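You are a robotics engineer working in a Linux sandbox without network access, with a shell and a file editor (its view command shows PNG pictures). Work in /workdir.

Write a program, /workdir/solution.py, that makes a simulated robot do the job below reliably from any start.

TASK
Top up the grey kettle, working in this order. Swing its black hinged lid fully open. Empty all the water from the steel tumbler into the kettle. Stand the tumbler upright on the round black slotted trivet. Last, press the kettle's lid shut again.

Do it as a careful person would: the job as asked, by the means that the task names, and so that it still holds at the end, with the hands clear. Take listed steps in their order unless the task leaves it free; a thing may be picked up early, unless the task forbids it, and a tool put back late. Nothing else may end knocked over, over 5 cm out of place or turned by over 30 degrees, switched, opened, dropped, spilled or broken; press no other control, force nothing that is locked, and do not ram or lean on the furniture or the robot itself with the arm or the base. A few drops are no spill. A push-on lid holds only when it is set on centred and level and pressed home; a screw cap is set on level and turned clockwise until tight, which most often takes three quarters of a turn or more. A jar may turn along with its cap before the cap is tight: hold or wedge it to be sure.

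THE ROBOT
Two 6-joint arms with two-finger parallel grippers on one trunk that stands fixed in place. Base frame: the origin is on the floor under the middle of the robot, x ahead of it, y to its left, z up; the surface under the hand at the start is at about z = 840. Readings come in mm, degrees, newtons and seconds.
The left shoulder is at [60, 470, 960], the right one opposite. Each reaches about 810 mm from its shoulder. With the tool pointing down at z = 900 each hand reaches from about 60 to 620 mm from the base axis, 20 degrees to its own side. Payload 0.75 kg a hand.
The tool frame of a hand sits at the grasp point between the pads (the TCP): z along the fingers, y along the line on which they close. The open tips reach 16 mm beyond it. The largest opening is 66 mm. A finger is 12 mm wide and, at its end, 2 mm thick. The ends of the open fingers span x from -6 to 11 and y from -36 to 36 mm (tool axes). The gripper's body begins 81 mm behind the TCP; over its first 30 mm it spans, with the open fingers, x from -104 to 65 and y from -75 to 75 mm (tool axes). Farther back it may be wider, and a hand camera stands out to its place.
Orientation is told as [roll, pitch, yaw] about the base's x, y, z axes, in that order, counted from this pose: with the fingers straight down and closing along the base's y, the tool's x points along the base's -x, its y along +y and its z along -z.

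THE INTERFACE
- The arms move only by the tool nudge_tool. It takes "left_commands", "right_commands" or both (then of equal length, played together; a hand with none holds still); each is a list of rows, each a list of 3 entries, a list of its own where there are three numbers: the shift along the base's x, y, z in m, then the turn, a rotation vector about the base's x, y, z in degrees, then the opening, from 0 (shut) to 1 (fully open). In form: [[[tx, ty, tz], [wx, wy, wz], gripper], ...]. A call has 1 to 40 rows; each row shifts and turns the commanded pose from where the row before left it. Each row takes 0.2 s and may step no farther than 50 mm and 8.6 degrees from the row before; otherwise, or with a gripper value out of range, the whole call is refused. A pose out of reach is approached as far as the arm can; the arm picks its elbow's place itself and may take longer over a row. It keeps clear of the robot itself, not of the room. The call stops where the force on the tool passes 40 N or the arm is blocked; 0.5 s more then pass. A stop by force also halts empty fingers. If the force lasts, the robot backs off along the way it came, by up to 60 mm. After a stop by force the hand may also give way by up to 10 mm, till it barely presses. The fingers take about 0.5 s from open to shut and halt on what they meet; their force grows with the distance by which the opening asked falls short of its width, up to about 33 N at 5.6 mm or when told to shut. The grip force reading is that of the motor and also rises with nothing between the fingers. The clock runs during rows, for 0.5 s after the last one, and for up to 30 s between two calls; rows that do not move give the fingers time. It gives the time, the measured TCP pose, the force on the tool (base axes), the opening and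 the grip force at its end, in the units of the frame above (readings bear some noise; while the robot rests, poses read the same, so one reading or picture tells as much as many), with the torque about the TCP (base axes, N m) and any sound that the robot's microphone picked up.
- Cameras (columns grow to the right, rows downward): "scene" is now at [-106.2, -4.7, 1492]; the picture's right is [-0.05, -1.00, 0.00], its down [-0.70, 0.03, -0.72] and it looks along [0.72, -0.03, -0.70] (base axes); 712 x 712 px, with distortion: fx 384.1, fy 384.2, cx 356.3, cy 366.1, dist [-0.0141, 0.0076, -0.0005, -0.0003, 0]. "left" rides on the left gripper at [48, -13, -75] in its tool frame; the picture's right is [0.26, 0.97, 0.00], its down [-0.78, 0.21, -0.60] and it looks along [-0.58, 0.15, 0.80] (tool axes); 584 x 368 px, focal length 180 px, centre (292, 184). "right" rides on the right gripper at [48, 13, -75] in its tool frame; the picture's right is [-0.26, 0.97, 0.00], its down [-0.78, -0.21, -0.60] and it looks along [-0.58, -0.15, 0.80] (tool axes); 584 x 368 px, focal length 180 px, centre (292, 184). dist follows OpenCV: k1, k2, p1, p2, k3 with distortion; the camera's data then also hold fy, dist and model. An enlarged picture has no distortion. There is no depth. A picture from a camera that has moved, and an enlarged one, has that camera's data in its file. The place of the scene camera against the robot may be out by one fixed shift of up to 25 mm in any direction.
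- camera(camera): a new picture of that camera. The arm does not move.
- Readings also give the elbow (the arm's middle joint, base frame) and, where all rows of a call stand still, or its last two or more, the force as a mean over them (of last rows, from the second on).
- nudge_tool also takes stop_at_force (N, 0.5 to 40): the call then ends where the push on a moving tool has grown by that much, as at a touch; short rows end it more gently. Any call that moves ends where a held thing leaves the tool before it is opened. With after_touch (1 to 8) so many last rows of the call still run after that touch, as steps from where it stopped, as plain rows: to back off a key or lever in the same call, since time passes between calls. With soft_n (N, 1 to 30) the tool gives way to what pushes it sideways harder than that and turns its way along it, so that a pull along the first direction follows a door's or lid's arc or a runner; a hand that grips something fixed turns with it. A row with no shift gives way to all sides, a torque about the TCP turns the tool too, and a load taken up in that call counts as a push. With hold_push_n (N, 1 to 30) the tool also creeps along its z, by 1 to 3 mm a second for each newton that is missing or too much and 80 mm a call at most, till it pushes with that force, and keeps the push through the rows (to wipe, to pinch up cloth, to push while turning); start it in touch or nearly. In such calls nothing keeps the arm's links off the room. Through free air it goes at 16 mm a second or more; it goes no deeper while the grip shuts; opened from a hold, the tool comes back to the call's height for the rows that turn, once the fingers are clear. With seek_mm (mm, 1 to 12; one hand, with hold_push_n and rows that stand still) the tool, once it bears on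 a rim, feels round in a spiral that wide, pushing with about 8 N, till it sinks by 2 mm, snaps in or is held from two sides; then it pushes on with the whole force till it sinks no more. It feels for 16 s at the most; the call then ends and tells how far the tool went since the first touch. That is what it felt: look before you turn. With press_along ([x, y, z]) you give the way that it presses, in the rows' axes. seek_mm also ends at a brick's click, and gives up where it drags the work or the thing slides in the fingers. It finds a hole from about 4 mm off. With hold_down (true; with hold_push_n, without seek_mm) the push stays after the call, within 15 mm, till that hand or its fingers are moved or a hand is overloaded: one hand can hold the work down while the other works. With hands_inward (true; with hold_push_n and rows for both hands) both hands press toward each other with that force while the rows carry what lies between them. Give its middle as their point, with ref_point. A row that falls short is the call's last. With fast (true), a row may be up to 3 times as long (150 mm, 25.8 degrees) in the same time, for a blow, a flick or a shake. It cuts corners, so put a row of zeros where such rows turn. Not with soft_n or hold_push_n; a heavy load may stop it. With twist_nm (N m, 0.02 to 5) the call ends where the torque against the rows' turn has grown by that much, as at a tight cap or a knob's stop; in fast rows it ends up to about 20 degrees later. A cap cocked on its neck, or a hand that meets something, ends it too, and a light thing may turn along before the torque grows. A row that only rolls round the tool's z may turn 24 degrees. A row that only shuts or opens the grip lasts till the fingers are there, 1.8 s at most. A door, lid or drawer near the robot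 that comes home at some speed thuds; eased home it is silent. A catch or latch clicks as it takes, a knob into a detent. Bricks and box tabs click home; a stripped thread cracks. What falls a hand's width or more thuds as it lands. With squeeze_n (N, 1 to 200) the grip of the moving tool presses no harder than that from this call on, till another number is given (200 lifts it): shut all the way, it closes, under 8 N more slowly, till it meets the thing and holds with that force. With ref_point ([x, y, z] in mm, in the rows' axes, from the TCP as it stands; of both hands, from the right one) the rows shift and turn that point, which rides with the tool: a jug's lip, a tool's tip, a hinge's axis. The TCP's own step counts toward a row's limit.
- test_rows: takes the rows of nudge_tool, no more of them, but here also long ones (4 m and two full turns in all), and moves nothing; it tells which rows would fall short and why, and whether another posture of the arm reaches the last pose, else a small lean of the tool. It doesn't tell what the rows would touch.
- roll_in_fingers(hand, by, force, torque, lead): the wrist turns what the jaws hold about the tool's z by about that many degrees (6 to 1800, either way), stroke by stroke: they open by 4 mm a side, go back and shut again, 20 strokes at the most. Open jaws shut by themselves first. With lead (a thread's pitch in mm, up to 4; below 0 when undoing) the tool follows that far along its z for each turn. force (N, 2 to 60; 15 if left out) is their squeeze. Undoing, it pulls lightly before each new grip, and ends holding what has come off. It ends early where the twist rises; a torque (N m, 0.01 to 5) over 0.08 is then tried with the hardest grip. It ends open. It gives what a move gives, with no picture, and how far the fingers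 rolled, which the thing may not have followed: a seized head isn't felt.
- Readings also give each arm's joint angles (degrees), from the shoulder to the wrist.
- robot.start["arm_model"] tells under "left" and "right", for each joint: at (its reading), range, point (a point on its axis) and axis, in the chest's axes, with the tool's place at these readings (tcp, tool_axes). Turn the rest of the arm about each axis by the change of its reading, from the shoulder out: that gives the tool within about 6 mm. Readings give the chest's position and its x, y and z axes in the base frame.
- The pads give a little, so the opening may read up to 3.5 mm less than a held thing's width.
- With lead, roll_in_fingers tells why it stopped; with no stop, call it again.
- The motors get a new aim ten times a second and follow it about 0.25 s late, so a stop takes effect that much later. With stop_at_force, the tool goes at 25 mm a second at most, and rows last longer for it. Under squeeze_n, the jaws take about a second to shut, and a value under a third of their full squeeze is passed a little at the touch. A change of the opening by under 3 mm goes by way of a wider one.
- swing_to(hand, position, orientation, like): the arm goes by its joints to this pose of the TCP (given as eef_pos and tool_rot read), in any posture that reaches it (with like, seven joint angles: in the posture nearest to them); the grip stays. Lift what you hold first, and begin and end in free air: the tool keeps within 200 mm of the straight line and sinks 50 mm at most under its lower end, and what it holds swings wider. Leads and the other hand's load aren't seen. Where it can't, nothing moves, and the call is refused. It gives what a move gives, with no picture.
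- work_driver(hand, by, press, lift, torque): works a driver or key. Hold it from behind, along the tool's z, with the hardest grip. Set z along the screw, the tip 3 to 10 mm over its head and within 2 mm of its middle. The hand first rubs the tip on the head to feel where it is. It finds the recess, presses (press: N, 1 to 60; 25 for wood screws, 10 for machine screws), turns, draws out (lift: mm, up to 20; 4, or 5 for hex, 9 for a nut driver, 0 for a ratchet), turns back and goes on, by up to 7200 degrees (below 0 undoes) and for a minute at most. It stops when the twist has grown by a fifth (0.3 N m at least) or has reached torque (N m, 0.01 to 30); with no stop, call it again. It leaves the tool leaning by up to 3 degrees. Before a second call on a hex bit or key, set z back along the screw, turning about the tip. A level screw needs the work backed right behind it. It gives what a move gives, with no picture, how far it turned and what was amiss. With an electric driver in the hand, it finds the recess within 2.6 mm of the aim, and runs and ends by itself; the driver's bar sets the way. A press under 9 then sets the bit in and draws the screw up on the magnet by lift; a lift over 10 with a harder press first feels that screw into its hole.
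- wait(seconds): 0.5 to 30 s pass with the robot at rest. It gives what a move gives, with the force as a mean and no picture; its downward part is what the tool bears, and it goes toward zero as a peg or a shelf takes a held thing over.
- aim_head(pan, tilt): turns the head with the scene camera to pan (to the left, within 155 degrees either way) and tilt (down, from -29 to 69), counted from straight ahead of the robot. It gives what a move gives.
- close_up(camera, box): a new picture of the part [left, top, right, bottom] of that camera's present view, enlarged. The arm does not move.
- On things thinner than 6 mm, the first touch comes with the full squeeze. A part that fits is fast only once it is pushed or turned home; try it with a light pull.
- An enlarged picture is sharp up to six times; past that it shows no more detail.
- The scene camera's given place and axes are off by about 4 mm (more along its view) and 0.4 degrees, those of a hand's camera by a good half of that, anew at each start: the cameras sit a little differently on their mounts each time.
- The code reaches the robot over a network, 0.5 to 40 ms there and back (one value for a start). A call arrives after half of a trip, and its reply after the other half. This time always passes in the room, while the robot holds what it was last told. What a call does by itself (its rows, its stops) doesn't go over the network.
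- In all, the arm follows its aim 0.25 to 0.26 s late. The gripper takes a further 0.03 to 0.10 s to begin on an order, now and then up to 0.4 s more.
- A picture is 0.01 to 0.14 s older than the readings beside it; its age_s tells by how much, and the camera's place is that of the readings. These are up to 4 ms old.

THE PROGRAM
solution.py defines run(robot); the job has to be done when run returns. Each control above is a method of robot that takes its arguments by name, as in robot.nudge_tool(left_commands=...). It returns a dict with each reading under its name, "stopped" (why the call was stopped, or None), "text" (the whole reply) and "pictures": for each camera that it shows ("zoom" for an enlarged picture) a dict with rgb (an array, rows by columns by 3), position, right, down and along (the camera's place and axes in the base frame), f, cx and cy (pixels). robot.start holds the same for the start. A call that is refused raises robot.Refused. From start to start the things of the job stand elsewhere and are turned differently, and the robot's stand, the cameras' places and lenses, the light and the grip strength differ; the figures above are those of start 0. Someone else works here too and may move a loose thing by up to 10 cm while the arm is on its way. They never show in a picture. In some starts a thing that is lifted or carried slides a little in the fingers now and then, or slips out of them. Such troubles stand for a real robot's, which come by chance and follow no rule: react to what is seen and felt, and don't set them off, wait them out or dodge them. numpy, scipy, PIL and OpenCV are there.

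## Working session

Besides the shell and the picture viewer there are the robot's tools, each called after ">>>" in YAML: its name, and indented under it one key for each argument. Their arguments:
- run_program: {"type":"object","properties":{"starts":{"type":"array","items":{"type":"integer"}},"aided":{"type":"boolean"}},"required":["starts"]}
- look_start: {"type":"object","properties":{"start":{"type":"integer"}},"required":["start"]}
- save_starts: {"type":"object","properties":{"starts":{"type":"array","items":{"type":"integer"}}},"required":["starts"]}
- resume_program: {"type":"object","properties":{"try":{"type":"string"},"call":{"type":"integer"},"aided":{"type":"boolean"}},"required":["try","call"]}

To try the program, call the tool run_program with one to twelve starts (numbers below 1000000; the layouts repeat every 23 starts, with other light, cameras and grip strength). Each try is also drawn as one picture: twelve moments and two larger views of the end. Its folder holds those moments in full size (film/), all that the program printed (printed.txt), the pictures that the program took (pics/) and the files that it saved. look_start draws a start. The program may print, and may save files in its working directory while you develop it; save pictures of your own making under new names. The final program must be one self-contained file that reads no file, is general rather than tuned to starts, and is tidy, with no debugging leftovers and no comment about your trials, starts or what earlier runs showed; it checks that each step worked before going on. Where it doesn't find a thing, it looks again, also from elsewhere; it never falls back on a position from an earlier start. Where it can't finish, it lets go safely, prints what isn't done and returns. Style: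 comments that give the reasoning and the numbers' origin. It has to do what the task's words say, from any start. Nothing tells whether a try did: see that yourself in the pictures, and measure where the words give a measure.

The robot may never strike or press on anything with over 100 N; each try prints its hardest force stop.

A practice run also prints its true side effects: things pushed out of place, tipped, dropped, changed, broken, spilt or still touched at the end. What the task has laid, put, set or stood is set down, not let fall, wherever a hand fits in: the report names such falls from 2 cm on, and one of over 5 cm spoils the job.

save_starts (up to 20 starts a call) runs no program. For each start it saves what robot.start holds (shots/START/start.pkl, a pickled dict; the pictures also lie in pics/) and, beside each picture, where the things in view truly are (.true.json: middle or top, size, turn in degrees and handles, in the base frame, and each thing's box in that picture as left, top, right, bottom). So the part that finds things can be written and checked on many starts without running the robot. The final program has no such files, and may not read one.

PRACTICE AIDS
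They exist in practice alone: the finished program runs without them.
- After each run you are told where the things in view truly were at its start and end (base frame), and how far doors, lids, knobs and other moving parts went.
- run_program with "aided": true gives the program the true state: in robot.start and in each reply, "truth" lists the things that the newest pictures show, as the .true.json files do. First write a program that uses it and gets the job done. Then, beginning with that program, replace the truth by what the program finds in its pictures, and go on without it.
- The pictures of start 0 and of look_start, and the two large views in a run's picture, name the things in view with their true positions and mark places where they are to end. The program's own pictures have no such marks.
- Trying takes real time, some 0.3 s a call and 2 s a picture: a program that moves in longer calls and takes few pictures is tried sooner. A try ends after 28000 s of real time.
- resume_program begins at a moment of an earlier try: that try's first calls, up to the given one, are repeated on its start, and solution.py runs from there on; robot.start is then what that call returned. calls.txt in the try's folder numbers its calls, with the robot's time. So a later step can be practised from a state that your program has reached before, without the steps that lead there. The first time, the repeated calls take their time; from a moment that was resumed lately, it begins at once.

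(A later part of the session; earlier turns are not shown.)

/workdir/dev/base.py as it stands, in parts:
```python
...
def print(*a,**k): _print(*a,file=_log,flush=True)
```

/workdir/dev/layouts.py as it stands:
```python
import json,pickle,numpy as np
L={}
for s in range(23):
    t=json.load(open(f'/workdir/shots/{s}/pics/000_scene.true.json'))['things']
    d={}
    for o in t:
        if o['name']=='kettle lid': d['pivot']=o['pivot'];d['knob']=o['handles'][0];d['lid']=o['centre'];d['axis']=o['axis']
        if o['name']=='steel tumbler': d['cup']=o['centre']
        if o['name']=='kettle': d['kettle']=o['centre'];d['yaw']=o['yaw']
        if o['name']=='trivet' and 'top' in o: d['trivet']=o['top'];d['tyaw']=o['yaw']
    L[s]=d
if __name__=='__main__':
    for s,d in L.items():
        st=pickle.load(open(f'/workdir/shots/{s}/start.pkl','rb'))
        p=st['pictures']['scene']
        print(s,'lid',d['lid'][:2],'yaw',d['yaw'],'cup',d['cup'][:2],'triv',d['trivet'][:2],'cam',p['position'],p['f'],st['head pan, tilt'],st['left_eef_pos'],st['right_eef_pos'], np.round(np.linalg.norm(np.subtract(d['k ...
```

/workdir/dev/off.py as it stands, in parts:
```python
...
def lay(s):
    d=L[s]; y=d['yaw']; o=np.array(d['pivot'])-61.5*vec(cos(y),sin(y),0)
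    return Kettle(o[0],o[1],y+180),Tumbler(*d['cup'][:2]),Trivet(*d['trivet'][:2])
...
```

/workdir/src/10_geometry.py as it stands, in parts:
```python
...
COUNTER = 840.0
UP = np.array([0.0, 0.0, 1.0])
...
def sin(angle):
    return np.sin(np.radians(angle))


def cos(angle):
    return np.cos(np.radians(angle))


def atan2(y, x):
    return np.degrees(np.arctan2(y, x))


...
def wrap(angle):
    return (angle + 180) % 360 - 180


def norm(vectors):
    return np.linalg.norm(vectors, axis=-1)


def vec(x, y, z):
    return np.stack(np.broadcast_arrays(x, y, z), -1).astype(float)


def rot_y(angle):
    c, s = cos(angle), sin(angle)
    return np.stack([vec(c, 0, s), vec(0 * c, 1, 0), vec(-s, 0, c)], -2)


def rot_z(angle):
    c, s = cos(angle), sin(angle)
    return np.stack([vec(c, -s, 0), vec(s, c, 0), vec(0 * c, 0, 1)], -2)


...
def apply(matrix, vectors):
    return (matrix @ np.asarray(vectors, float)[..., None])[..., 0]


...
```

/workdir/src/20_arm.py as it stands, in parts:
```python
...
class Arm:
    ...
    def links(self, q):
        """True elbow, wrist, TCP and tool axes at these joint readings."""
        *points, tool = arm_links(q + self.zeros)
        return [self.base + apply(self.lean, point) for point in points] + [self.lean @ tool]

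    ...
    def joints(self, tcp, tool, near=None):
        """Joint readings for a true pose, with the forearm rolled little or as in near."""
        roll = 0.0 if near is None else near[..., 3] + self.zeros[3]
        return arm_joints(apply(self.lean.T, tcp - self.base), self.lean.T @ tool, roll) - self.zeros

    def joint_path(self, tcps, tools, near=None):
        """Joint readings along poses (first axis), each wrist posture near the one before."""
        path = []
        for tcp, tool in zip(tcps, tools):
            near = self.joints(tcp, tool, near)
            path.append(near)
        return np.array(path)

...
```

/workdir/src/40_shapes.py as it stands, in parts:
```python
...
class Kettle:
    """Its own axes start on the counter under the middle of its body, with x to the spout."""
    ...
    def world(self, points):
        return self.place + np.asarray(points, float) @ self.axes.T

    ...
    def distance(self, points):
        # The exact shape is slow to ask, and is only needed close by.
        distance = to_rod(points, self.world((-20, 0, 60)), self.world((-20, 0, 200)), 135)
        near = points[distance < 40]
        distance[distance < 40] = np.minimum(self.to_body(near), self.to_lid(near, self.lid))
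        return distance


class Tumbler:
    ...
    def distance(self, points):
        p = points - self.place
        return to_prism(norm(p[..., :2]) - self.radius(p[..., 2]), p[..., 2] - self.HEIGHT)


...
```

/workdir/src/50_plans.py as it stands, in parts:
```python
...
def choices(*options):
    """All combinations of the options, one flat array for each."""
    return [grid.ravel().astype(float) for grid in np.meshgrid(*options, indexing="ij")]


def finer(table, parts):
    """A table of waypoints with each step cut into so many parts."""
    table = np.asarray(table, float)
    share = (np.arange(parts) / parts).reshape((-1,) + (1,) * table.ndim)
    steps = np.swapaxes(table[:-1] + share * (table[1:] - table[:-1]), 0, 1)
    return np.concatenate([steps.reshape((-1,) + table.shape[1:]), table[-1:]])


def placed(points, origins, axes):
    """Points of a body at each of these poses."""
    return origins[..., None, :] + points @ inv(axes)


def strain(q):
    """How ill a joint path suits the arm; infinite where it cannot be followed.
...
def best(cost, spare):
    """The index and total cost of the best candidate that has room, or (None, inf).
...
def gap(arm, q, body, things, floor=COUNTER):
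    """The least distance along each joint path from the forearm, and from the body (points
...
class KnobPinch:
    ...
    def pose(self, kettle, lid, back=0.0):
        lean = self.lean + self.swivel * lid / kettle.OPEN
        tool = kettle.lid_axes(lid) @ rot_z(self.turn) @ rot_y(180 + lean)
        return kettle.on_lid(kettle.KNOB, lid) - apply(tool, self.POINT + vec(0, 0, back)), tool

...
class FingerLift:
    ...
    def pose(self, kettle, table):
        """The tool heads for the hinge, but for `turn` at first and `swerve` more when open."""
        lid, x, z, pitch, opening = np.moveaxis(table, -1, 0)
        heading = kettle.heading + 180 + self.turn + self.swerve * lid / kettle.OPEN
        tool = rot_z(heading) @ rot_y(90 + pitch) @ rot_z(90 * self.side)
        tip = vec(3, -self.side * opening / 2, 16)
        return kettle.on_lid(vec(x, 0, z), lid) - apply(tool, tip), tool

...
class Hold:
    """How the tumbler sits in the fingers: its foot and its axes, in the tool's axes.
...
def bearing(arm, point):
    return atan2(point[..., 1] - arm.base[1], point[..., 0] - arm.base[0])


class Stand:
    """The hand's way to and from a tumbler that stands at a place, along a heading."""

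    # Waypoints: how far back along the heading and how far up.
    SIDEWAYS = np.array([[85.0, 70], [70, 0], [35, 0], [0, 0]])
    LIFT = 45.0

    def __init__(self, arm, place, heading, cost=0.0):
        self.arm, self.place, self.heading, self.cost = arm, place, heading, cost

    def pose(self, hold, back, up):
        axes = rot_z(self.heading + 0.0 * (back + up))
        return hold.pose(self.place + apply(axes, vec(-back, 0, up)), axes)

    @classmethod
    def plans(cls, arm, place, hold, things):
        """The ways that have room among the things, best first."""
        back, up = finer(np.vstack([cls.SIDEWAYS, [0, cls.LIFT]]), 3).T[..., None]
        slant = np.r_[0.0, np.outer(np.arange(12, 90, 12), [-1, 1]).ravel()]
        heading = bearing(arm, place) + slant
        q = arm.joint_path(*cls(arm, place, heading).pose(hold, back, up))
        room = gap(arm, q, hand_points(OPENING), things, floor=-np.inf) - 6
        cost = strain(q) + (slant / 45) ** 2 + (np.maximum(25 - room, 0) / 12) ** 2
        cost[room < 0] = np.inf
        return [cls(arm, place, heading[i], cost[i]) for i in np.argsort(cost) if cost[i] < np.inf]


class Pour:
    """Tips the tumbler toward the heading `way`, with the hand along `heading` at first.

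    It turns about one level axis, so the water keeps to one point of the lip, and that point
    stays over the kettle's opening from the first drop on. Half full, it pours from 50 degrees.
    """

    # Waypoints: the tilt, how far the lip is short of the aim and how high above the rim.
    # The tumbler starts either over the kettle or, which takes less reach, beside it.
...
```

View /workdir/dev/a.png

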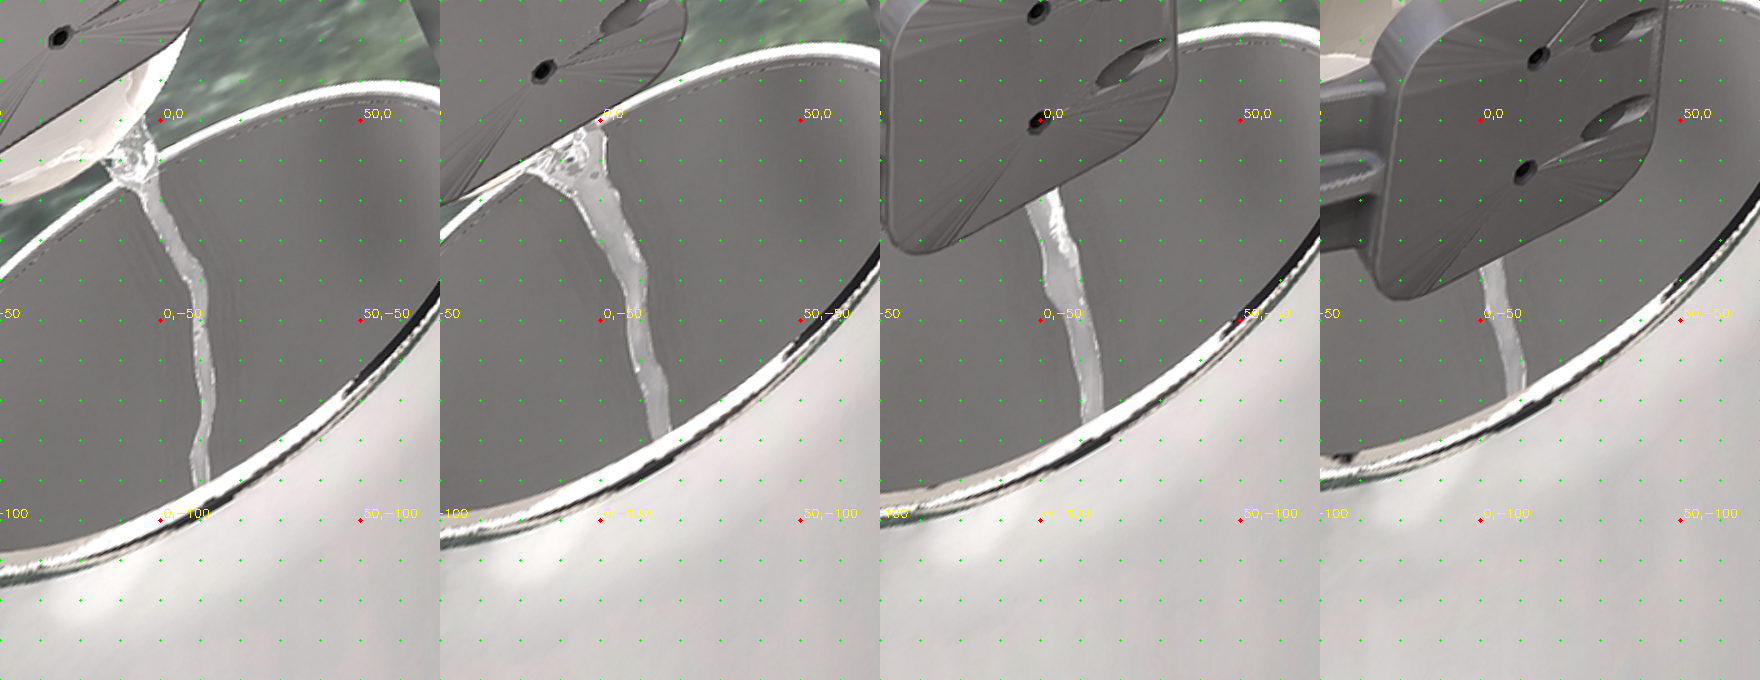

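```bash
cd /workdir && python3 - <<'EOF'
s=open('src/50_plans.py').read()
s=s[:s.index("class Pour:")]
s=s.replace("    LIFT = 45.0\n","    LIFT = 55.0\n")
s+='''@functools.cache
def headroom(margin=19, cell=4, half=65):
    """For each cell round an open kettle, the height from which on a point keeps the margin
    from it. The margin covers 5 mm of calibration error and 10 mm of sag."""
    kettle, cells = Kettle(0, 0, 0, Kettle.OPEN), cell * np.arange(-half, half + 1)
    heights = np.full((len(cells),) * 2, float(margin))
    for z in range(margin, 340, 3):
        heights[kettle.distance(vec(cells[:, None], cells, COUNTER + z)) < margin] = z + 3

    def lookup(points):
        i, j = np.moveaxis(np.clip(points[..., :2] / cell + half + 0.5, 0, 2 * half).astype(int), -1, 0)
        return heights[i, j]

    return lookup


class Pour:
    """Tips the tumbler over the kettle, as low as the rim and the open lid allow.

    The hand heads along `heading` at first and the tumbler tips toward `way`; both turn by
    `drift` as it tips. From the first drop on, the stream's middle stays at the point `aim`.
    The half-full tumbler starts to pour at 55 degrees and is empty before 100.
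    """

    TILTS = np.array([0.0, 12, 24, 35, 45, 54, 63, 72, 81, 90, 99, 108])
    FLOWING = 45.0
    # The middle of what the open lid leaves free, and places up to 18 mm from the axis.
    AIMS = np.array([[6.0, 0, 0], [20, 0, 0], [13, 14, 0], [13, -14, 0], [0, 18, 0], [0, -18, 0]])

    def __init__(self, arm, heading, way, drift, aim, heights=None, cost=0.0):
        self.arm, self.heading, self.way, self.drift = arm, heading, way, drift
        self.aim, self.heights, self.cost = aim, heights, cost

    def tumbler(self, kettle, tilt, height):
        """The tumbler's foot and axes at this tilt, with its lip so high above the rim."""
        way = rot_z(self.way + self.drift * tilt / self.TILTS[-1])
        # The stream is thrown 22 mm in a fall of 80 mm, and the last drops fall straight.
        short = apply(way, vec(1.2 * np.sqrt(height), 0, 0))
        # Before the water flows the tumbler keeps nearer to the arm, which saves reach.
        back = vec(45 * np.maximum(1 - tilt / self.FLOWING, 0), 0, 0)
        lip = (kettle.world(self.aim + vec(0, 0, kettle.RIM + height)) - short
               - apply(rot_z(bearing(self.arm, kettle.place)), back))
        tipped = way @ rot_y(tilt)
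        return (lip - apply(tipped, [Tumbler.RIM_RADIUS, 0, Tumbler.HEIGHT]),
                tipped @ rot_z(self.heading - self.way))

    def poses(self, kettle, hold, tilts):
        return hold.pose(*self.tumbler(kettle, tilts, np.interp(tilts, self.TILTS, self.heights)))

    @classmethod
    def plans(cls, arm, kettle, hold):
        """The best few ways to pour with this arm, best first."""
        slant, aside, side, drift, aim = choices(np.arange(-60, 61, 10), np.arange(45, 121, 15),
                                                 [-1, 1], [-25, 0, 25], range(len(cls.AIMS)))
        heading = bearing(arm, kettle.place) + slant
        every = cls(arm, heading, heading + side * aside, drift, cls.AIMS[aim.astype(int)])
        # Only those are worked out that the arm can follow at a usual height.
        tilts, body = cls.TILTS[:, None], hold.body()
        usual = np.interp(tilts, [0, 54, 108], [120, 50, 35])
        kept = strain(arm.joint_path(*hold.pose(*every.tumbler(kettle, tilts, usual)))) < np.inf
        kept |= strain(arm.joint_path(*hold.pose(*every.tumbler(kettle, tilts, usual + 100)))) < np.inf
        slant, aside, drift, aim = slant[kept], aside[kept], drift[kept], aim[kept]
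        every = cls(arm, every.heading[kept], every.way[kept], drift, every.aim[kept])
        heights = np.empty((len(tilts), kept.sum()))
        for row, tilt in zip(heights, tilts):
            tcps, tools = hold.pose(*every.tumbler(kettle, tilt, 60.0))
            points = placed(body, (tcps - kettle.place) @ kettle.axes, kettle.axes.T @ tools)
            row[:] = np.maximum(60 + (headroom()(points) - points[..., 2]).max(-1), 25)
        # The height changes by 1.6 mm a degree at most, which is about that of tipping in place.
        heights = (heights - 1.6 * abs(tilts - tilts.T)[..., None]).max(1)
        q = arm.joint_path(*hold.pose(*every.tumbler(kettle, tilts, heights)))
        fall = heights[5:10].mean(0)
        # Tipped sideways the tumbler lies on one finger; tipped forward it may swivel.
        cost = (strain(q) + (fall / 70) ** 2 + (slant / 60) ** 2 + cos(aside) ** 2
                + (drift / 40) ** 2 + 0.8 * (aim > 0))
        plans = []
        while len(plans) < 3:
            i, total = best(cost, lambda some: gap(arm, q[:, some], body, [kettle]) - 5)
            if i is None:
                break
            plans.append(cls(arm, every.heading[i], every.way[i], drift[i], every.aim[i], heights[:, i], total))
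            cost[(abs(slant - slant[i]) < 15) & (abs(wrap(every.way - every.way[i])) < 60)] = np.inf
        return plans


def level_path(arm, q, hold, onward, things):
    """A joint path from q that carries the tumbler upright to the first of the hand's poses
    `onward`, in a posture from which the rest of them can be followed. Gives it and its cost.

    The tumbler swings about the arm's waist, higher than the dishes on the counter. The
    hand's slant against the arm changes early or late, so as to get round or squarely
    through the wrist's straight posture.
    """
    def polar(tcp, tool):
        foot, axes = hold.tumbler(tcp, tool)
        turn = bearing(arm, foot)
        return np.array([turn, norm((foot - arm.base)[:2]), foot[2],
                         wrap(atan2(axes[1, 0], axes[0, 0]) - turn)])

    start, end = polar(*arm.links(q)[2:]), polar(onward[0][0], onward[1][0])
    high, far = max(start[2], end[2], COUNTER + 130), max(start[1], end[1])
    slants = [start[3], 0, end[3], -20, 20]
    z, radius, *slants = choices([COUNTER + 130, high, high + 60],
                                 [min(start[1], end[1]), far, min(far, 430), min(far, 540)], slants, slants)
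    vias = [np.stack([turn + 0 * z, radius, z, slant], -1) for turn, slant in zip((start[0], end[0]), slants)]
    turn, radius, z, slant = np.moveaxis(finer([start + 0 * vias[0], *vias, end + 0 * vias[0]], 16), -1, 0)
    feet = vec(arm.base[0] + radius * cos(turn), arm.base[1] + radius * sin(turn), z)
    paths = arm.joint_path(*hold.pose(feet, rot_z(turn + slant)), near=q)
    rest = arm.joint_path(*[np.repeat(part[:, None], paths.shape[1], 1) for part in onward], near=paths[-1])
    length = norm(np.diff(feet, axis=0)).sum(0) + 3 * abs(np.diff(slant, axis=0)).sum(0)
    cost = strain(paths) + length / 400 + np.where(strain(rest) < np.inf, 0, np.inf)
    body = hold.body()
    # Next to its ends the way cannot have more room than they have.
    needed = min(25, *[gap(arm, paths[i][None, :1], body, things)[0] - 6 for i in (0, -1)])
    index, cost = best(cost, lambda some: 2 * (gap(arm, paths[::2, some], body, things) - needed))
    return (None if index is None else paths[:, index]), cost
'''
open('src/50_plans.py','w').write(s)
s=open('src/10_geometry.py').read()
s="import functools\n\n"+s
open('src/10_geometry.py','w').write(s)
EOF
cat > dev/p4.py <<'EOF'
exec(open('/workdir/dev/off.py').read())
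H=Hold()
for s in range(23):
    K,C,T=lay(s); K.lid=82; t=time.time(); out=''
    for arm in arms:
        S=Stand.plans(arm,C.place,H,[K,T]); P=Pour.plans(arm,K,H); D=Stand.plans(arm,T.place+18*UP,H,[K])
        sl=lambda p:wrap(p.heading-bearing(arm,p.place))
        out+=f' | {arm.side[0]} '+(f'pick {S[0].cost:.1f} s{sl(S[0]):.0f}' if S else 'pick -')
        if P:
            p=P[0]; on=p.poses(K,H,p.TILTS); q=arm.joint_path(*on)
            out+=f' pour {p.cost:.1f} s{wrap(p.heading-bearing(arm,K.place)):.0f} a{p.way-p.heading:.0f} d{p.drift:.0f} aim{p.aim[0]:.0f},{p.aim[1]:.0f} h{p.heights[5]:.0f}-{p.heights[9]:.0f} e{q[:,2].min():.0f}'
        else: out+=' pour -'
        out+=(f' put {D[0].cost:.1f} s{sl(D[0]):.0f}' if D else ' put -')
        if S and P:
            q=arm.joints(*S[0].pose(H,0,55)); p,c=level_path(arm,q,H,on,[K,T]); out+=f' carry {c:.1f}'
            if p is not None and D:
                p,c=level_path(arm,p[-1],H,D[0].pose(H,np.array([0,0,35,70,85.]),np.array([55,0,0,0,70.])),[K,T]); out+=f' {c:.1f}'
    print(s,round(time.time()-t,1),out)
EOF
python3 dev/p4.py
```

```text
0 1.3  | l pick 0.1 s0 pour 3.4 s40 a75 d0 aim13,-14 h97-104 e56 put - carry 1.4 | r pick 0.0 s0 pour 1.5 s-10 a75 d25 aim6,0 h63-83 e74 put 0.0 s0 carry 1.0 0.9
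1 0.9  | l pick 0.1 s0 pour 0.8 s-10 a75 d0 aim6,0 h59-69 e75 put - carry 1.3 | r pick 0.7 s-36 pour 3.4 s20 a-90 d-25 aim13,14 h64-107 e55 put 0.0 s0 carry 1.5 1.2
2 1.3  | l pick 0.9 s36 pour 1.7 s40 a60 d25 aim6,0 h61-64 e74 put - carry 1.7 | r pick 0.3 s-24 pour 1.2 s20 a-90 d0 aim6,0 h74-89 e69 put 0.7 s36 carry 1.2 1.7
3 0.7  | l pick 0.0 s0 pour 3.9 s10 a75 d25 aim13,-14 h121-104 e56 put - carry 1.0 | r pick 0.0 s0 pour 1.8 s0 a75 d25 aim6,0 h63-55 e54 put 0.6 s36 carry 1.1 1.3
4 0.7  | l pick - pour 2.3 s30 a60 d25 aim6,0 h80-93 e63 put - | r pick 0.7 s36 pour 1.4 s-20 a90 d0 aim6,0 h74-95 e60 put 0.0 s0 carry 1.7 0.9
5 0.7  | l pick 0.0 s0 pour 2.1 s-10 a75 d25 aim6,0 h65-104 e66 put - carry 0.9 | r pick 0.0 s0 pour 1.6 s20 a-90 d0 aim20,0 h61-58 e65 put 0.3 s-24 carry 0.9 inf
6 0.7  | l pick 0.0 s0 pour 1.0 s10 a-75 d0 aim6,0 h59-69 e86 put - carry 1.1 | r pick 0.0 s0 pour 5.4 s0 a-75 d-25 aim0,18 h73-101 e42 put 0.6 s36 carry 0.7 1.6
7 0.6  | l pick 0.0 s0 pour 1.3 s10 a-75 d-25 aim6,0 h62-69 e65 put - carry 1.3 | r pick 0.3 s-24 pour 5.3 s0 a-75 d-25 aim0,18 h84-101 e42 put 0.8 s36 carry 1.4 1.6
8 0.4  | l pick 0.0 s0 pour 6.4 s-10 a-75 d0 aim0,18 h150-137 e50 put - carry 1.8 | r pick 0.0 s0 pour - put 0.3 s-24
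9 0.4  | l pick 0.0 s0 pour 2.0 s40 a75 d0 aim6,0 h67-104 e81 put - carry 1.7 | r pick 0.3 s-24 pour - put 0.0 s0
10 0.4  | l pick 0.0 s0 pour 1.8 s-20 a90 d0 aim6,0 h71-110 e70 put - carry 1.4 | r pick 0.8 s-36 pour - put 0.0 s0
11 0.5  | l pick 0.5 s24 pour 1.1 s-30 a90 d0 aim6,0 h75-60 e98 put 0.3 s0 carry 2.1 1.7 | r pick 0.0 s0 pour - put 0.0 s0
12 0.4  | l pick 0.3 s-24 pour 2.5 s30 a60 d0 aim6,0 h93-96 e59 put 0.0 s0 carry inf | r pick 0.0 s0 pour - put 0.0 s0
13 0.5  | l pick 0.0 s0 pour 1.8 s-20 a90 d0 aim6,0 h71-110 e63 put 0.0 s0 carry 0.8 1.3 | r pick 0.3 s-24 pour - put 0.1 s0
14 0.4  | l pick 0.0 s0 pour 4.3 s10 a60 d25 aim0,-18 h120-97 e58 put 0.0 s0 carry 1.3 1.5 | r pick 0.3 s-24 pour - put 0.3 s-24
15 0.7  | l pick 0.3 s24 pour 2.0 s40 a75 d0 aim6,0 h76-104 e71 put - carry 1.0 | r pick 0.3 s-24 pour 1.4 s-20 a90 d0 aim6,0 h74-95 e61 put 0.6 s36 carry inf
16 0.8  | l pick 0.2 s12 pour 3.5 s40 a75 d0 aim20,0 h111-104 e65 put - carry 1.2 | r pick 0.6 s-36 pour 1.3 s-10 a75 d25 aim6,0 h63-67 e81 put 1.2 s-48 carry 1.4 1.6
17 0.9  | l pick 0.1 s12 pour 1.8 s-10 a60 d0 aim6,0 h61-93 e74 put - carry 1.2 | r pick 0.8 s36 pour 1.2 s20 a-90 d0 aim6,0 h74-89 e71 put 0.0 s0 carry 1.9 1.3
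18 0.4  | l pick 0.0 s0 pour 6.7 s-10 a-75 d0 aim0,18 h137-122 e44 put - carry 1.9 | r pick 0.1 s12 pour - put 0.0 s0
19 0.8  | l pick 0.0 s0 pour 0.9 s10 a-75 d0 aim6,0 h59-69 e87 put - carry 1.3 | r pick 0.7 s-36 pour 3.0 s-20 a-75 d0 aim6,0 h65-104 e53 put 1.1 s-48 carry 2.2 1.8
20 0.8  | l pick 0.0 s0 pour 1.7 s40 a60 d25 aim6,0 h59-64 e75 put - carry 1.2 | r pick 0.3 s-12 pour 1.4 s20 a-90 d0 aim6,0 h75-60 e55 put 0.3 s24 carry 1.1 inf
21 0.7  | l pick 0.0 s0 pour 0.6 s-10 a75 d0 aim6,0 h62-55 e66 put - carry 0.9 | r pick 0.3 s-24 pour 1.8 s-20 a-90 d0 aim13,14 h69-46 e58 put 0.3 s24 carry inf
22 0.8  | l pick 0.0 s0 pour 1.7 s-10 a75 d0 aim6,0 h65-104 e60 put - carry 0.8 | r pick 0.0 s0 pour 3.4 s10 a-90 d0 aim13,14 h74-46 e45 put 0.0 s0 carry 0.9 1.4
```

```bash
cd /workdir && python3 - <<'EOF'
s=open('src/50_plans.py').read()
old=s[s.index("    slants = [start[3], 0, end[3], -20, 20]"):s.index("    feet = vec(arm.base[0]")]
new='''    slants = [start[3], 0, end[3]]
    z, radius, first, last, early, late = choices(
        [COUNTER + 130, high, high + 60], [min(start[1], end[1]), far, min(far, 480)],
        slants, slants, [0, 1], [0, 1])
    way = [start, [*start[:3], np.where(early, first, start[3])], [start[0], radius, z, first],
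           [end[0], radius, z, last], [*end[:3], np.where(late, last, end[3])], end]
    way = [np.stack(np.broadcast_arrays(*point, z)[:4], -1) for point in way]
    turn, radius, z, slant = np.moveaxis(finer(way, 14), -1, 0)
'''
s=s.replace(old,new)
open('src/50_plans.py','w').write(s)
EOF
python3 dev/p4.py | sed 's/ aim[-0-9,]*//g; s/ h[0-9-]*//g; s/ d[-0-9]* / /g'
```

```text
0 1.6  | l pick 0.1 s0 pour 3.4 s40 a75 e56 put - carry 1.5 | r pick 0.0 s0 pour 1.5 s-10 a75 e74 put 0.0 s0 carry 1.0 0.9
1 0.9  | l pick 0.1 s0 pour 0.8 s-10 a75 e75 put - carry 1.3 | r pick 0.7 s-36 pour 3.4 s20 a-90 e55 put 0.0 s0 carry 1.7 1.1
2 1.6  | l pick 0.9 s36 pour 1.7 s40 a60 e74 put - carry 2.3 | r pick 0.3 s-24 pour 1.2 s20 a-90 e69 put 0.7 s36 carry 1.2 1.6
3 1.1  | l pick 0.0 s0 pour 3.9 s10 a75 e56 put - carry 1.0 | r pick 0.0 s0 pour 1.8 s0 a75 e54 put 0.6 s36 carry 1.1 1.3
4 0.8  | l pick - pour 2.3 s30 a60 e63 put - | r pick 0.7 s36 pour 1.4 s-20 a90 e60 put 0.0 s0 carry 2.0 0.9
5 0.9  | l pick 0.0 s0 pour 2.1 s-10 a75 e66 put - carry 0.9 | r pick 0.0 s0 pour 1.6 s20 a-90 e65 put 0.3 s-24 carry 0.9 inf
6 1.0  | l pick 0.0 s0 pour 1.0 s10 a-75 e86 put - carry 1.1 | r pick 0.0 s0 pour 5.4 s0 a-75 e42 put 0.6 s36 carry 0.7 1.7
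7 0.8  | l pick 0.0 s0 pour 1.3 s10 a-75 e65 put - carry 1.2 | r pick 0.3 s-24 pour 5.3 s0 a-75 e42 put 0.8 s36 carry 1.1 1.8
8 0.6  | l pick 0.0 s0 pour 6.4 s-10 a-75 e50 put - carry 1.8 | r pick 0.0 s0 pour - put 0.3 s-24
9 0.5  | l pick 0.0 s0 pour 2.0 s40 a75 e81 put - carry 2.0 | r pick 0.3 s-24 pour - put 0.0 s0
10 0.6  | l pick 0.0 s0 pour 1.8 s-20 a90 e70 put - carry 1.4 | r pick 0.8 s-36 pour - put 0.0 s0
11 0.6  | l pick 0.5 s24 pour 1.1 s-30 a90 e98 put 0.3 s0 carry 1.6 1.9 | r pick 0.0 s0 pour - put 0.0 s0
12 0.6  | l pick 0.3 s-24 pour 2.5 s30 a60 e59 put 0.0 s0 carry 1.3 1.2 | r pick 0.0 s0 pour - put 0.0 s0
13 0.7  | l pick 0.0 s0 pour 1.8 s-20 a90 e63 put 0.0 s0 carry 0.8 1.3 | r pick 0.3 s-24 pour - put 0.1 s0
14 0.6  | l pick 0.0 s0 pour 4.3 s10 a60 e58 put 0.0 s0 carry 1.3 1.5 | r pick 0.3 s-24 pour - put 0.3 s-24
15 1.0  | l pick 0.3 s24 pour 2.0 s40 a75 e71 put - carry 1.0 | r pick 0.3 s-24 pour 1.4 s-20 a90 e61 put 0.6 s36 carry 1.1 1.8
16 0.9  | l pick 0.2 s12 pour 3.5 s40 a75 e65 put - carry 1.2 | r pick 0.6 s-36 pour 1.3 s-10 a75 e81 put 1.2 s-48 carry 1.2 2.0
17 1.3  | l pick 0.1 s12 pour 1.8 s-10 a60 e74 put - carry 1.4 | r pick 0.8 s36 pour 1.2 s20 a-90 e71 put 0.0 s0 carry 2.1 1.4
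18 0.5  | l pick 0.0 s0 pour 6.7 s-10 a-75 e44 put - carry 2.0 | r pick 0.1 s12 pour - put 0.0 s0
19 1.0  | l pick 0.0 s0 pour 0.9 s10 a-75 e87 put - carry 1.3 | r pick 0.7 s-36 pour 3.0 s-20 a-75 e53 put 1.1 s-48 carry 2.1 1.8
20 0.8  | l pick 0.0 s0 pour 1.7 s40 a60 e75 put - carry 1.8 | r pick 0.3 s-12 pour 1.4 s20 a-90 e55 put 0.3 s24 carry 1.0 inf
21 0.9  | l pick 0.0 s0 pour 0.6 s-10 a75 e66 put - carry 0.9 | r pick 0.3 s-24 pour 1.8 s-20 a-90 e58 put 0.3 s24 carry 1.2 inf
22 1.5  | l pick 0.0 s0 pour 1.7 s-10 a75 e60 put - carry 0.8 | r pick 0.0 s0 pour 3.4 s10 a-90 e45 put 0.0 s0 carry 0.9 1.3
```

```bash
cd /workdir && ls && ls src dev runs && wc -l src/* dev/* && cat src/10_geometry.py src/20_arm.py
```

```text
dev
pics
runs
shots
solution.py
src
start0
dev:
a.png
base.py
bund.py
bund2.py
devkit.py
e1.py
e2.py
e3.py
e4.py
e5.py
e6.py
e7.py
e8.py
geo.py
layouts.py
m0.png
m1.png
mont.py
off.py
p1.py
p2.py
p3.py
p4.py
p5.py
reg.py
reg2.py
show.sh
t1.py
t2.py
t3.py
t4.py
t5.py
t6.py

runs:
003_start0
003_start15
003_start19
004_start0
004_start15
004_start19
005_start0
006_start0
007_start0
007_start3
008_start0
008_start5
009_start0
009_start1
010_start0
011_start0
012_start0
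013_start11
014_start4
015_start4

src:
10_geometry.py
20_arm.py
30_calibration.py
40_shapes.py
50_plans.py
    126 src/10_geometry.py
    218 src/20_arm.py
    137 src/30_calibration.py
    135 src/40_shapes.py
    352 src/50_plans.py
   7983 dev/a.png
     59 dev/base.py
     49 dev/bund.py
     49 dev/bund2.py
     50 dev/devkit.py
     25 dev/e1.py
     12 dev/e2.py
     11 dev/e3.py
     20 dev/e4.py
     20 dev/e5.py
     29 dev/e6.py
     25 dev/e7.py
     30 dev/e8.py
     17 dev/geo.py
     16 dev/layouts.py
  12672 dev/m0.png
  11556 dev/m1.png
     17 dev/mont.py
     24 dev/off.py
     13 dev/p1.py
      9 dev/p2.py
      9 dev/p3.py
     18 dev/p4.py
     12 dev/p5.py
     66 dev/reg.py
     66 dev/reg2.py
      3 dev/show.sh
     26 dev/t1.py
     12 dev/t2.py
     19 dev/t3.py
      9 dev/t4.py
     21 dev/t5.py
     14 dev/t6.py
  33929 total
import functools

import cv2
import numpy as np
from scipy.ndimage import map_coordinates
from scipy.optimize import least_squares
from scipy.spatial.transform import Rotation

# Lengths are in mm and angles in degrees, in the robot's base frame unless said otherwise.
COUNTER = 840.0
UP = np.array([0.0, 0.0, 1.0])
SIDES = ("left", "right")


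class Trouble(Exception):
    """A step that cannot be finished."""


# ------------------------------------------------------------------ geometry

def sin(angle):
    return np.sin(np.radians(angle))


def cos(angle):
    return np.cos(np.radians(angle))


def atan2(y, x):
    return np.degrees(np.arctan2(y, x))


def acos(value):
    return np.degrees(np.arccos(np.clip(value, -1, 1)))


def wrap(angle):
    return (angle + 180) % 360 - 180


def norm(vectors):
    return np.linalg.norm(vectors, axis=-1)


def vec(x, y, z):
    return np.stack(np.broadcast_arrays(x, y, z), -1).astype(float)


def rot_y(angle):
    c, s = cos(angle), sin(angle)
    return np.stack([vec(c, 0, s), vec(0 * c, 1, 0), vec(-s, 0, c)], -2)


def rot_z(angle):
    c, s = cos(angle), sin(angle)
    return np.stack([vec(c, -s, 0), vec(s, c, 0), vec(0 * c, 0, 1)], -2)


def rot(vector):
    return Rotation.from_rotvec(vector, degrees=True).as_matrix()


def rotvec(matrix):
    return Rotation.from_matrix(matrix).as_rotvec(degrees=True)


def inv(matrix):
    return np.swapaxes(matrix, -1, -2)


def apply(matrix, vectors):
    return (matrix @ np.asarray(vectors, float)[..., None])[..., 0]


def ring(radius, z, count):
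    angle = np.arange(count) * 360 / count
    return vec(radius * cos(angle), radius * sin(angle), z)


class View:
    """A picture with its camera. Pixel (0, 0) is the top left corner of the first pixel."""

    def __init__(self, rgb, position, axes, focal, centre):
        self.rgb, self.position, self.axes = rgb, position, axes
        self.focal, self.centre = focal, centre

    @classmethod
    def of(cls, picture):
        axes = np.array([picture["right"], picture["down"], picture["along"]], float).T
        return cls(np.asarray(picture["rgb"]), np.array(picture["position"], float), axes,
                   picture["f"], np.array([picture["cx"], picture["cy"]], float))

    def moved(self, error):
        """The same picture from a camera shifted by error[:3] and turned by error[3:]."""
        return View(self.rgb, self.position + error[:3], rot(error[3:]) @ self.axes,
                    self.focal, self.centre)

    def depth(self, points):
        return (points - self.position) @ self.axes[:, 2]

    def pixel(self, points):
        local = (points - self.position) @ self.axes
        return self.centre + self.focal * local[..., :2] / np.maximum(local[..., 2:], 1.0)

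    def on_level(self, pixels, z):
        """Where the rays through these pixels meet the level plane at height z."""
        flat = (pixels - self.centre) / self.focal
        ray = vec(flat[..., 0], flat[..., 1], 1) @ self.axes.T
        return self.position + ray * ((z - self.position[2]) / ray[..., 2])[..., None]

    def shows(self, points, margin=1):
        size = np.array(self.rgb.shape[1::-1])
        pixels = self.pixel(points)
        return (self.depth(points) > 10) & ((pixels > margin) & (pixels < size - margin)).all(-1)

    def sample(self, image, points):
        """The values of an image of this view at a 2-d array of points."""
        pixels = (self.pixel(points) - 0.5).astype(np.float32)
        return cv2.remap(image, pixels[..., 0], pixels[..., 1], cv2.INTER_LINEAR,
                         borderMode=cv2.BORDER_REPLICATE)

    def brightness(self, blur):
        """Log brightness, so that a step means the same contrast in any light."""
        grey = self.rgb.astype(np.float32).mean(2)
        return np.log(cv2.GaussianBlur(grey, (0, 0), blur) + 12)


# ------------------------------------------------------------------ the arms

# Link sizes and joint ranges as robot.start["arm_model"] gives them. The joints are waist,
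# shoulder, elbow, forearm roll, wrist pitch and hand roll; at zero all links point up.
UPPER_ARM = np.array([59.6, 0.0, 300.0])
FOREARM, HAND = 300.0, 199.7
FOOT = np.array([0.0, 0.0, -127.0])         # the arm's mounting plate, from the shoulder
# The ranges keep 5 degrees off the stops. The elbow stays bent by 35 degrees, because on a
# straighter arm the joints' friction alone reads as a force near the 40 N that ends a move.
JOINT_LOW = np.array([-170.0, -99, 35, -165, -100, -168])
JOINT_HIGH = np.array([170.0, 65, 170, 165, 121, 168])
OPENING = 66.0


def arm_links(q):
    """Elbow, wrist, TCP (all from the shoulder) and tool axes at these joint angles."""
    waist = rot_z(q[..., 0])
    elbow = apply(waist @ rot_y(q[..., 1]), UPPER_ARM)
    forearm = waist @ rot_y(q[..., 1] + q[..., 2])
    wrist = elbow + FOREARM * forearm[..., 2]
    tool = forearm @ rot_z(q[..., 3]) @ rot_y(q[..., 4]) @ rot_z(q[..., 5])
    return elbow, wrist, wrist + HAND * tool[..., 2], tool


def arm_joints(tcp, tool, roll):
    """The elbow-up joint angles for a pose, with the forearm rolled least from `roll`.

    At a straight wrist the forearm's roll is undetermined. Within about 2 degrees of that it
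    is left as it was, which costs less than a degree of the tool's direction.
    """
    wrist = tcp - HAND * tool[..., 2]
    upper, reach = norm(UPPER_ARM), norm(wrist)
    kink = atan2(UPPER_ARM[0], UPPER_ARM[2])
    waist = atan2(wrist[..., 1], wrist[..., 0])
    shoulder = (atan2(norm(wrist[..., :2]), wrist[..., 2]) - kink
                - acos((reach ** 2 + upper ** 2 - FOREARM ** 2) / (2 * reach * upper)))
    elbow = acos((reach ** 2 - upper ** 2 - FOREARM ** 2) / (2 * upper * FOREARM)) + kink
    m = inv(rot_z(waist) @ rot_y(shoulder + elbow)) @ tool
    bend = (1 - m[..., 2, 2] ** 2) ** 2
    change = wrap(2 * (atan2(m[..., 1, 2], m[..., 0, 2]) - roll)) / 2
    roll = roll + change * bend / (bend + sin(2) ** 4)
    m = rot_z(-roll) @ m
    pitch = atan2(m[..., 0, 2], m[..., 2, 2])
    m = rot_y(-pitch) @ m
    return np.stack([waist, shoulder, elbow, roll, pitch, atan2(m[..., 1, 0], m[..., 0, 0])], -1)


def in_range(q):
    return ((q > JOINT_LOW) & (q < JOINT_HIGH)).all(-1)


class Arm:
    """One arm: where its hand truly is, and moves that make up for friction and sag.

    The readings are off by a fixed error in each joint's zero, a lean of the mounting plate
    and the seat of the hand camera. These are unknown at first and are set by Calibration.
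    """

    def __init__(self, robot, side):
        self.robot, self.side = robot, side
        self.sign = 1 if side == "right" else -1
        self.shoulder = np.array([60.0, -470.0 * self.sign, 960.0])
        self.zeros, self.lean, self.base = np.zeros(6), np.eye(3), self.shoulder
        self.seat = np.zeros(6)
        self.grip = 1.0
        self.load = 0.0                     # kg in the fingers
        self.way = np.zeros(6)              # the way that each joint last moved
        self.take(robot.start)
        self.home = self.aim = self.q

    def set_errors(self, errors):
        self.zeros, self.seat = errors[:6], errors[11:]
        self.lean = rot([errors[6], errors[7], 0])
        self.base = self.shoulder + FOOT - self.lean @ FOOT + errors[8:11]

    def take(self, reply):
        """Note the readings of a reply."""
        angles = np.delete(np.array(reply[self.side + "_joint angles"], float), 2)
        self.q = angles * [self.sign, 1, 1, self.sign, 1, self.sign]
        turn = Rotation.from_euler("xyz", reply[self.side + "_tool_rot"], degrees=True)
        self.reading = (self.q, np.array(reply[self.side + "_eef_pos"], float),
                        turn.as_matrix() @ np.diag([-1.0, 1, -1]))
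        self.opening = reply[self.side + "_opening"]
        self.force = np.array(reply[self.side + "_force"], float)
        self.reply = reply

    # -- true poses

    def links(self, q):
        """True elbow, wrist, TCP and tool axes at these joint readings."""
        *points, tool = arm_links(q + self.zeros)
        return [self.base + apply(self.lean, point) for point in points] + [self.lean @ tool]

    def pose(self, reading=None):
        """The true TCP and tool axes. The pose reading is finer than the joint readings."""
        q, tcp, tool = reading or self.reading
        _, _, told_tcp, told_tool = arm_links(q)
        _, _, true_tcp, true_tool = self.links(q)
        turn = true_tool @ told_tool.T
        return true_tcp + turn @ (tcp - self.shoulder - told_tcp), turn @ tool

    def true_view(self, view, reading):
        """A picture of the hand camera with the camera where it truly was."""
        _, told_tcp, told_tool = reading
        tcp, tool = self.pose(reading)
        position = tcp + tool @ (told_tool.T @ (view.position - told_tcp) + self.seat[:3])
        axes = tool @ rot(self.seat[3:]) @ told_tool.T @ view.axes
        return View(view.rgb, position, axes, view.focal, view.centre)

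    def axes(self, point, pitch, slant=0.0, roll=0.0):
        """Tool axes that point from the shoulder toward the point, pitched down, slanted to
        the left and rolled. With no slant the forearm needn't roll, so the wrist can pass
        through its straight, singular posture."""
        local = apply(self.lean.T, point - self.base)
        heading = atan2(local[..., 1], local[..., 0]) + slant
        return self.lean @ rot_z(heading) @ rot_y(pitch + 90.0) @ rot_z(roll)

    def joints(self, tcp, tool, near=None):
        """Joint readings for a true pose, with the forearm rolled little or as in near."""
        roll = 0.0 if near is None else near[..., 3] + self.zeros[3]
        return arm_joints(apply(self.lean.T, tcp - self.base), self.lean.T @ tool, roll) - self.zeros

    def joint_path(self, tcps, tools, near=None):
        """Joint readings along poses (first axis), each wrist posture near the one before."""
        path = []
        for tcp, tool in zip(tcps, tools):
            near = self.joints(tcp, tool, near)
            path.append(near)

    # -- moving

    def lead(self, q, way):
        """How far the command must be ahead of each joint to move it that way.

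        Stepping the joints to and fro shows it: going up, the shoulder trails by 0.3 degrees
        for each N m that it bears and the elbow by 0.15; going down they trail by 0.35 and
        0.1 degrees, and the other joints trail by about 0.1 either way.
        """
        elbow, wrist, tcp, _ = [norm(point[:2]) / 1000 for point in arm_links(q)]
        at_elbow = 9.81 * (1.25 * (wrist - elbow) + 0.4 * (tcp - wrist) + self.load * (tcp - elbow))
        at_shoulder = at_elbow + 9.81 * (2.1 + self.load) * elbow * np.sign(q[1] + 11.2)
        forward = np.array([0.1, 0.35, 0.1, 0.1, 0.1, 0.1])
        backward = -np.array([0.1, 0.3 * max(at_shoulder, 1), 0.15 * at_elbow, 0.1, 0.1, 0.1])
        return (forward + backward) / 2 + way * (forward - backward) / 2

    def send(self, steps, rest=1, relaxed=False, **options):
        """One call from the last aim through these joint readings. Gives why it was stopped."""
        commands, last = [self.aim + self.lead(self.aim, self.way)], self.aim
        for q in steps:
            moves = abs(q - last) > 0.06    # less than that is the readings' rounding
            self.way = np.where(moves, np.sign(q - last), self.way) * (not relaxed)
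            last = np.where(moves, q, last)
            commands.append(q + self.lead(q, self.way))
        self.aim = steps[-1]
        _, _, tcps, tools = arm_links(np.array(commands))
        rows = []
        for shift, turn in zip(np.diff(tcps, axis=0), rotvec(tools[1:] @ inv(tools[:-1]))):
            parts = int(max(norm(shift) / 48, norm(turn) / 8.4)) + 1
            rows += [[(shift / parts / 1000).tolist(), (turn / parts).tolist(), self.grip]] * parts
        rows += [[[0, 0, 0], [0, 0, 0], self.grip]] * rest
        for first in range(0, len(rows), 40):
            self.take(self.robot.nudge_tool(**{self.side + "_commands": rows[first:first + 40]},
                                            **options))
            if self.reply["stopped"]:
                self.aim = self.q
                return self.reply["stopped"]
        return None

    def follow(self, path, pace=(30, 6), touching=False, **options):
        """Go along a joint path at pace = (mm, degrees) a row, easing in and out.

        In free air a move starts from where the arm has got to, which works off its error.
        In touch it goes on from the last aim, or each call would press harder than the last.
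        """
        self.aim = self.aim if touching else self.q
        path = np.vstack([self.aim, path])
        _, _, tcps, tools = arm_links(path)
        length = np.maximum(norm(np.diff(tcps, axis=0)) / pace[0],
                            norm(rotvec(tools[1:] @ inv(tools[:-1]))) / pace[1])
        length = np.maximum(length, abs(np.diff(path, axis=0)).max(1) / 10)
        along = np.r_[0, np.cumsum(length + 1e-6)]
        # A call has 40 rows at most and ends at rest, so each part is eased by itself.
        ends = np.linspace(0, along[-1], int(along[-1] / 34) + 2)
        for start, end in zip(ends, ends[1:]):
            count = int(np.ceil(end - start + min(2, end - start)))
            speed = np.minimum(np.minimum(np.arange(count), np.arange(count)[::-1]) + 1, 3)
            marks = start + (end - start) * np.cumsum(speed) / speed.sum()
            stopped = self.send(np.array([np.interp(marks, along, q) for q in path.T]).T, **options)
            if stopped:
                return stopped
        return None

    def settle(self, tcp, tool, within=1.2, tries=5):
        """Work off what is left of the error at a true pose. Gives the distance left."""
        for attempt in range(tries + 1):
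            now_tcp, now_tool = self.pose()
            # A degree counts as 1.5 mm. The damping keeps a straight wrist from rolling.
            error = np.r_[tcp - now_tcp, 1.5 * rotvec(tool @ now_tool.T)]
            if attempt == tries or (norm(error[:3]) < within and norm(error[3:]) < 1.2 * within):
                break
            _, _, tcps, tools = self.links(self.q + np.vstack([np.zeros(6), np.eye(6)]))
            jacobian = np.vstack([(tcps[1:] - tcps[0]).T, 1.5 * rotvec(tools[1:] @ tools[0].T).T])
            step = np.linalg.solve(jacobian.T @ jacobian + 0.05 * np.eye(6), jacobian.T @ error)
            self.aim = self.q
            if self.send([self.q + 0.85 * step]):
                break
        return norm(tcp - self.pose()[0])

    def set_grip(self, opening, **options):
        self.grip = float(np.clip(opening / OPENING, 0, 1))
        self.send([self.aim], rest=6, **options)


    def relax(self):
        """Stop pushing: aim at where the arm is, midway within the play of its friction."""
        self.send([self.q], relaxed=True)
```

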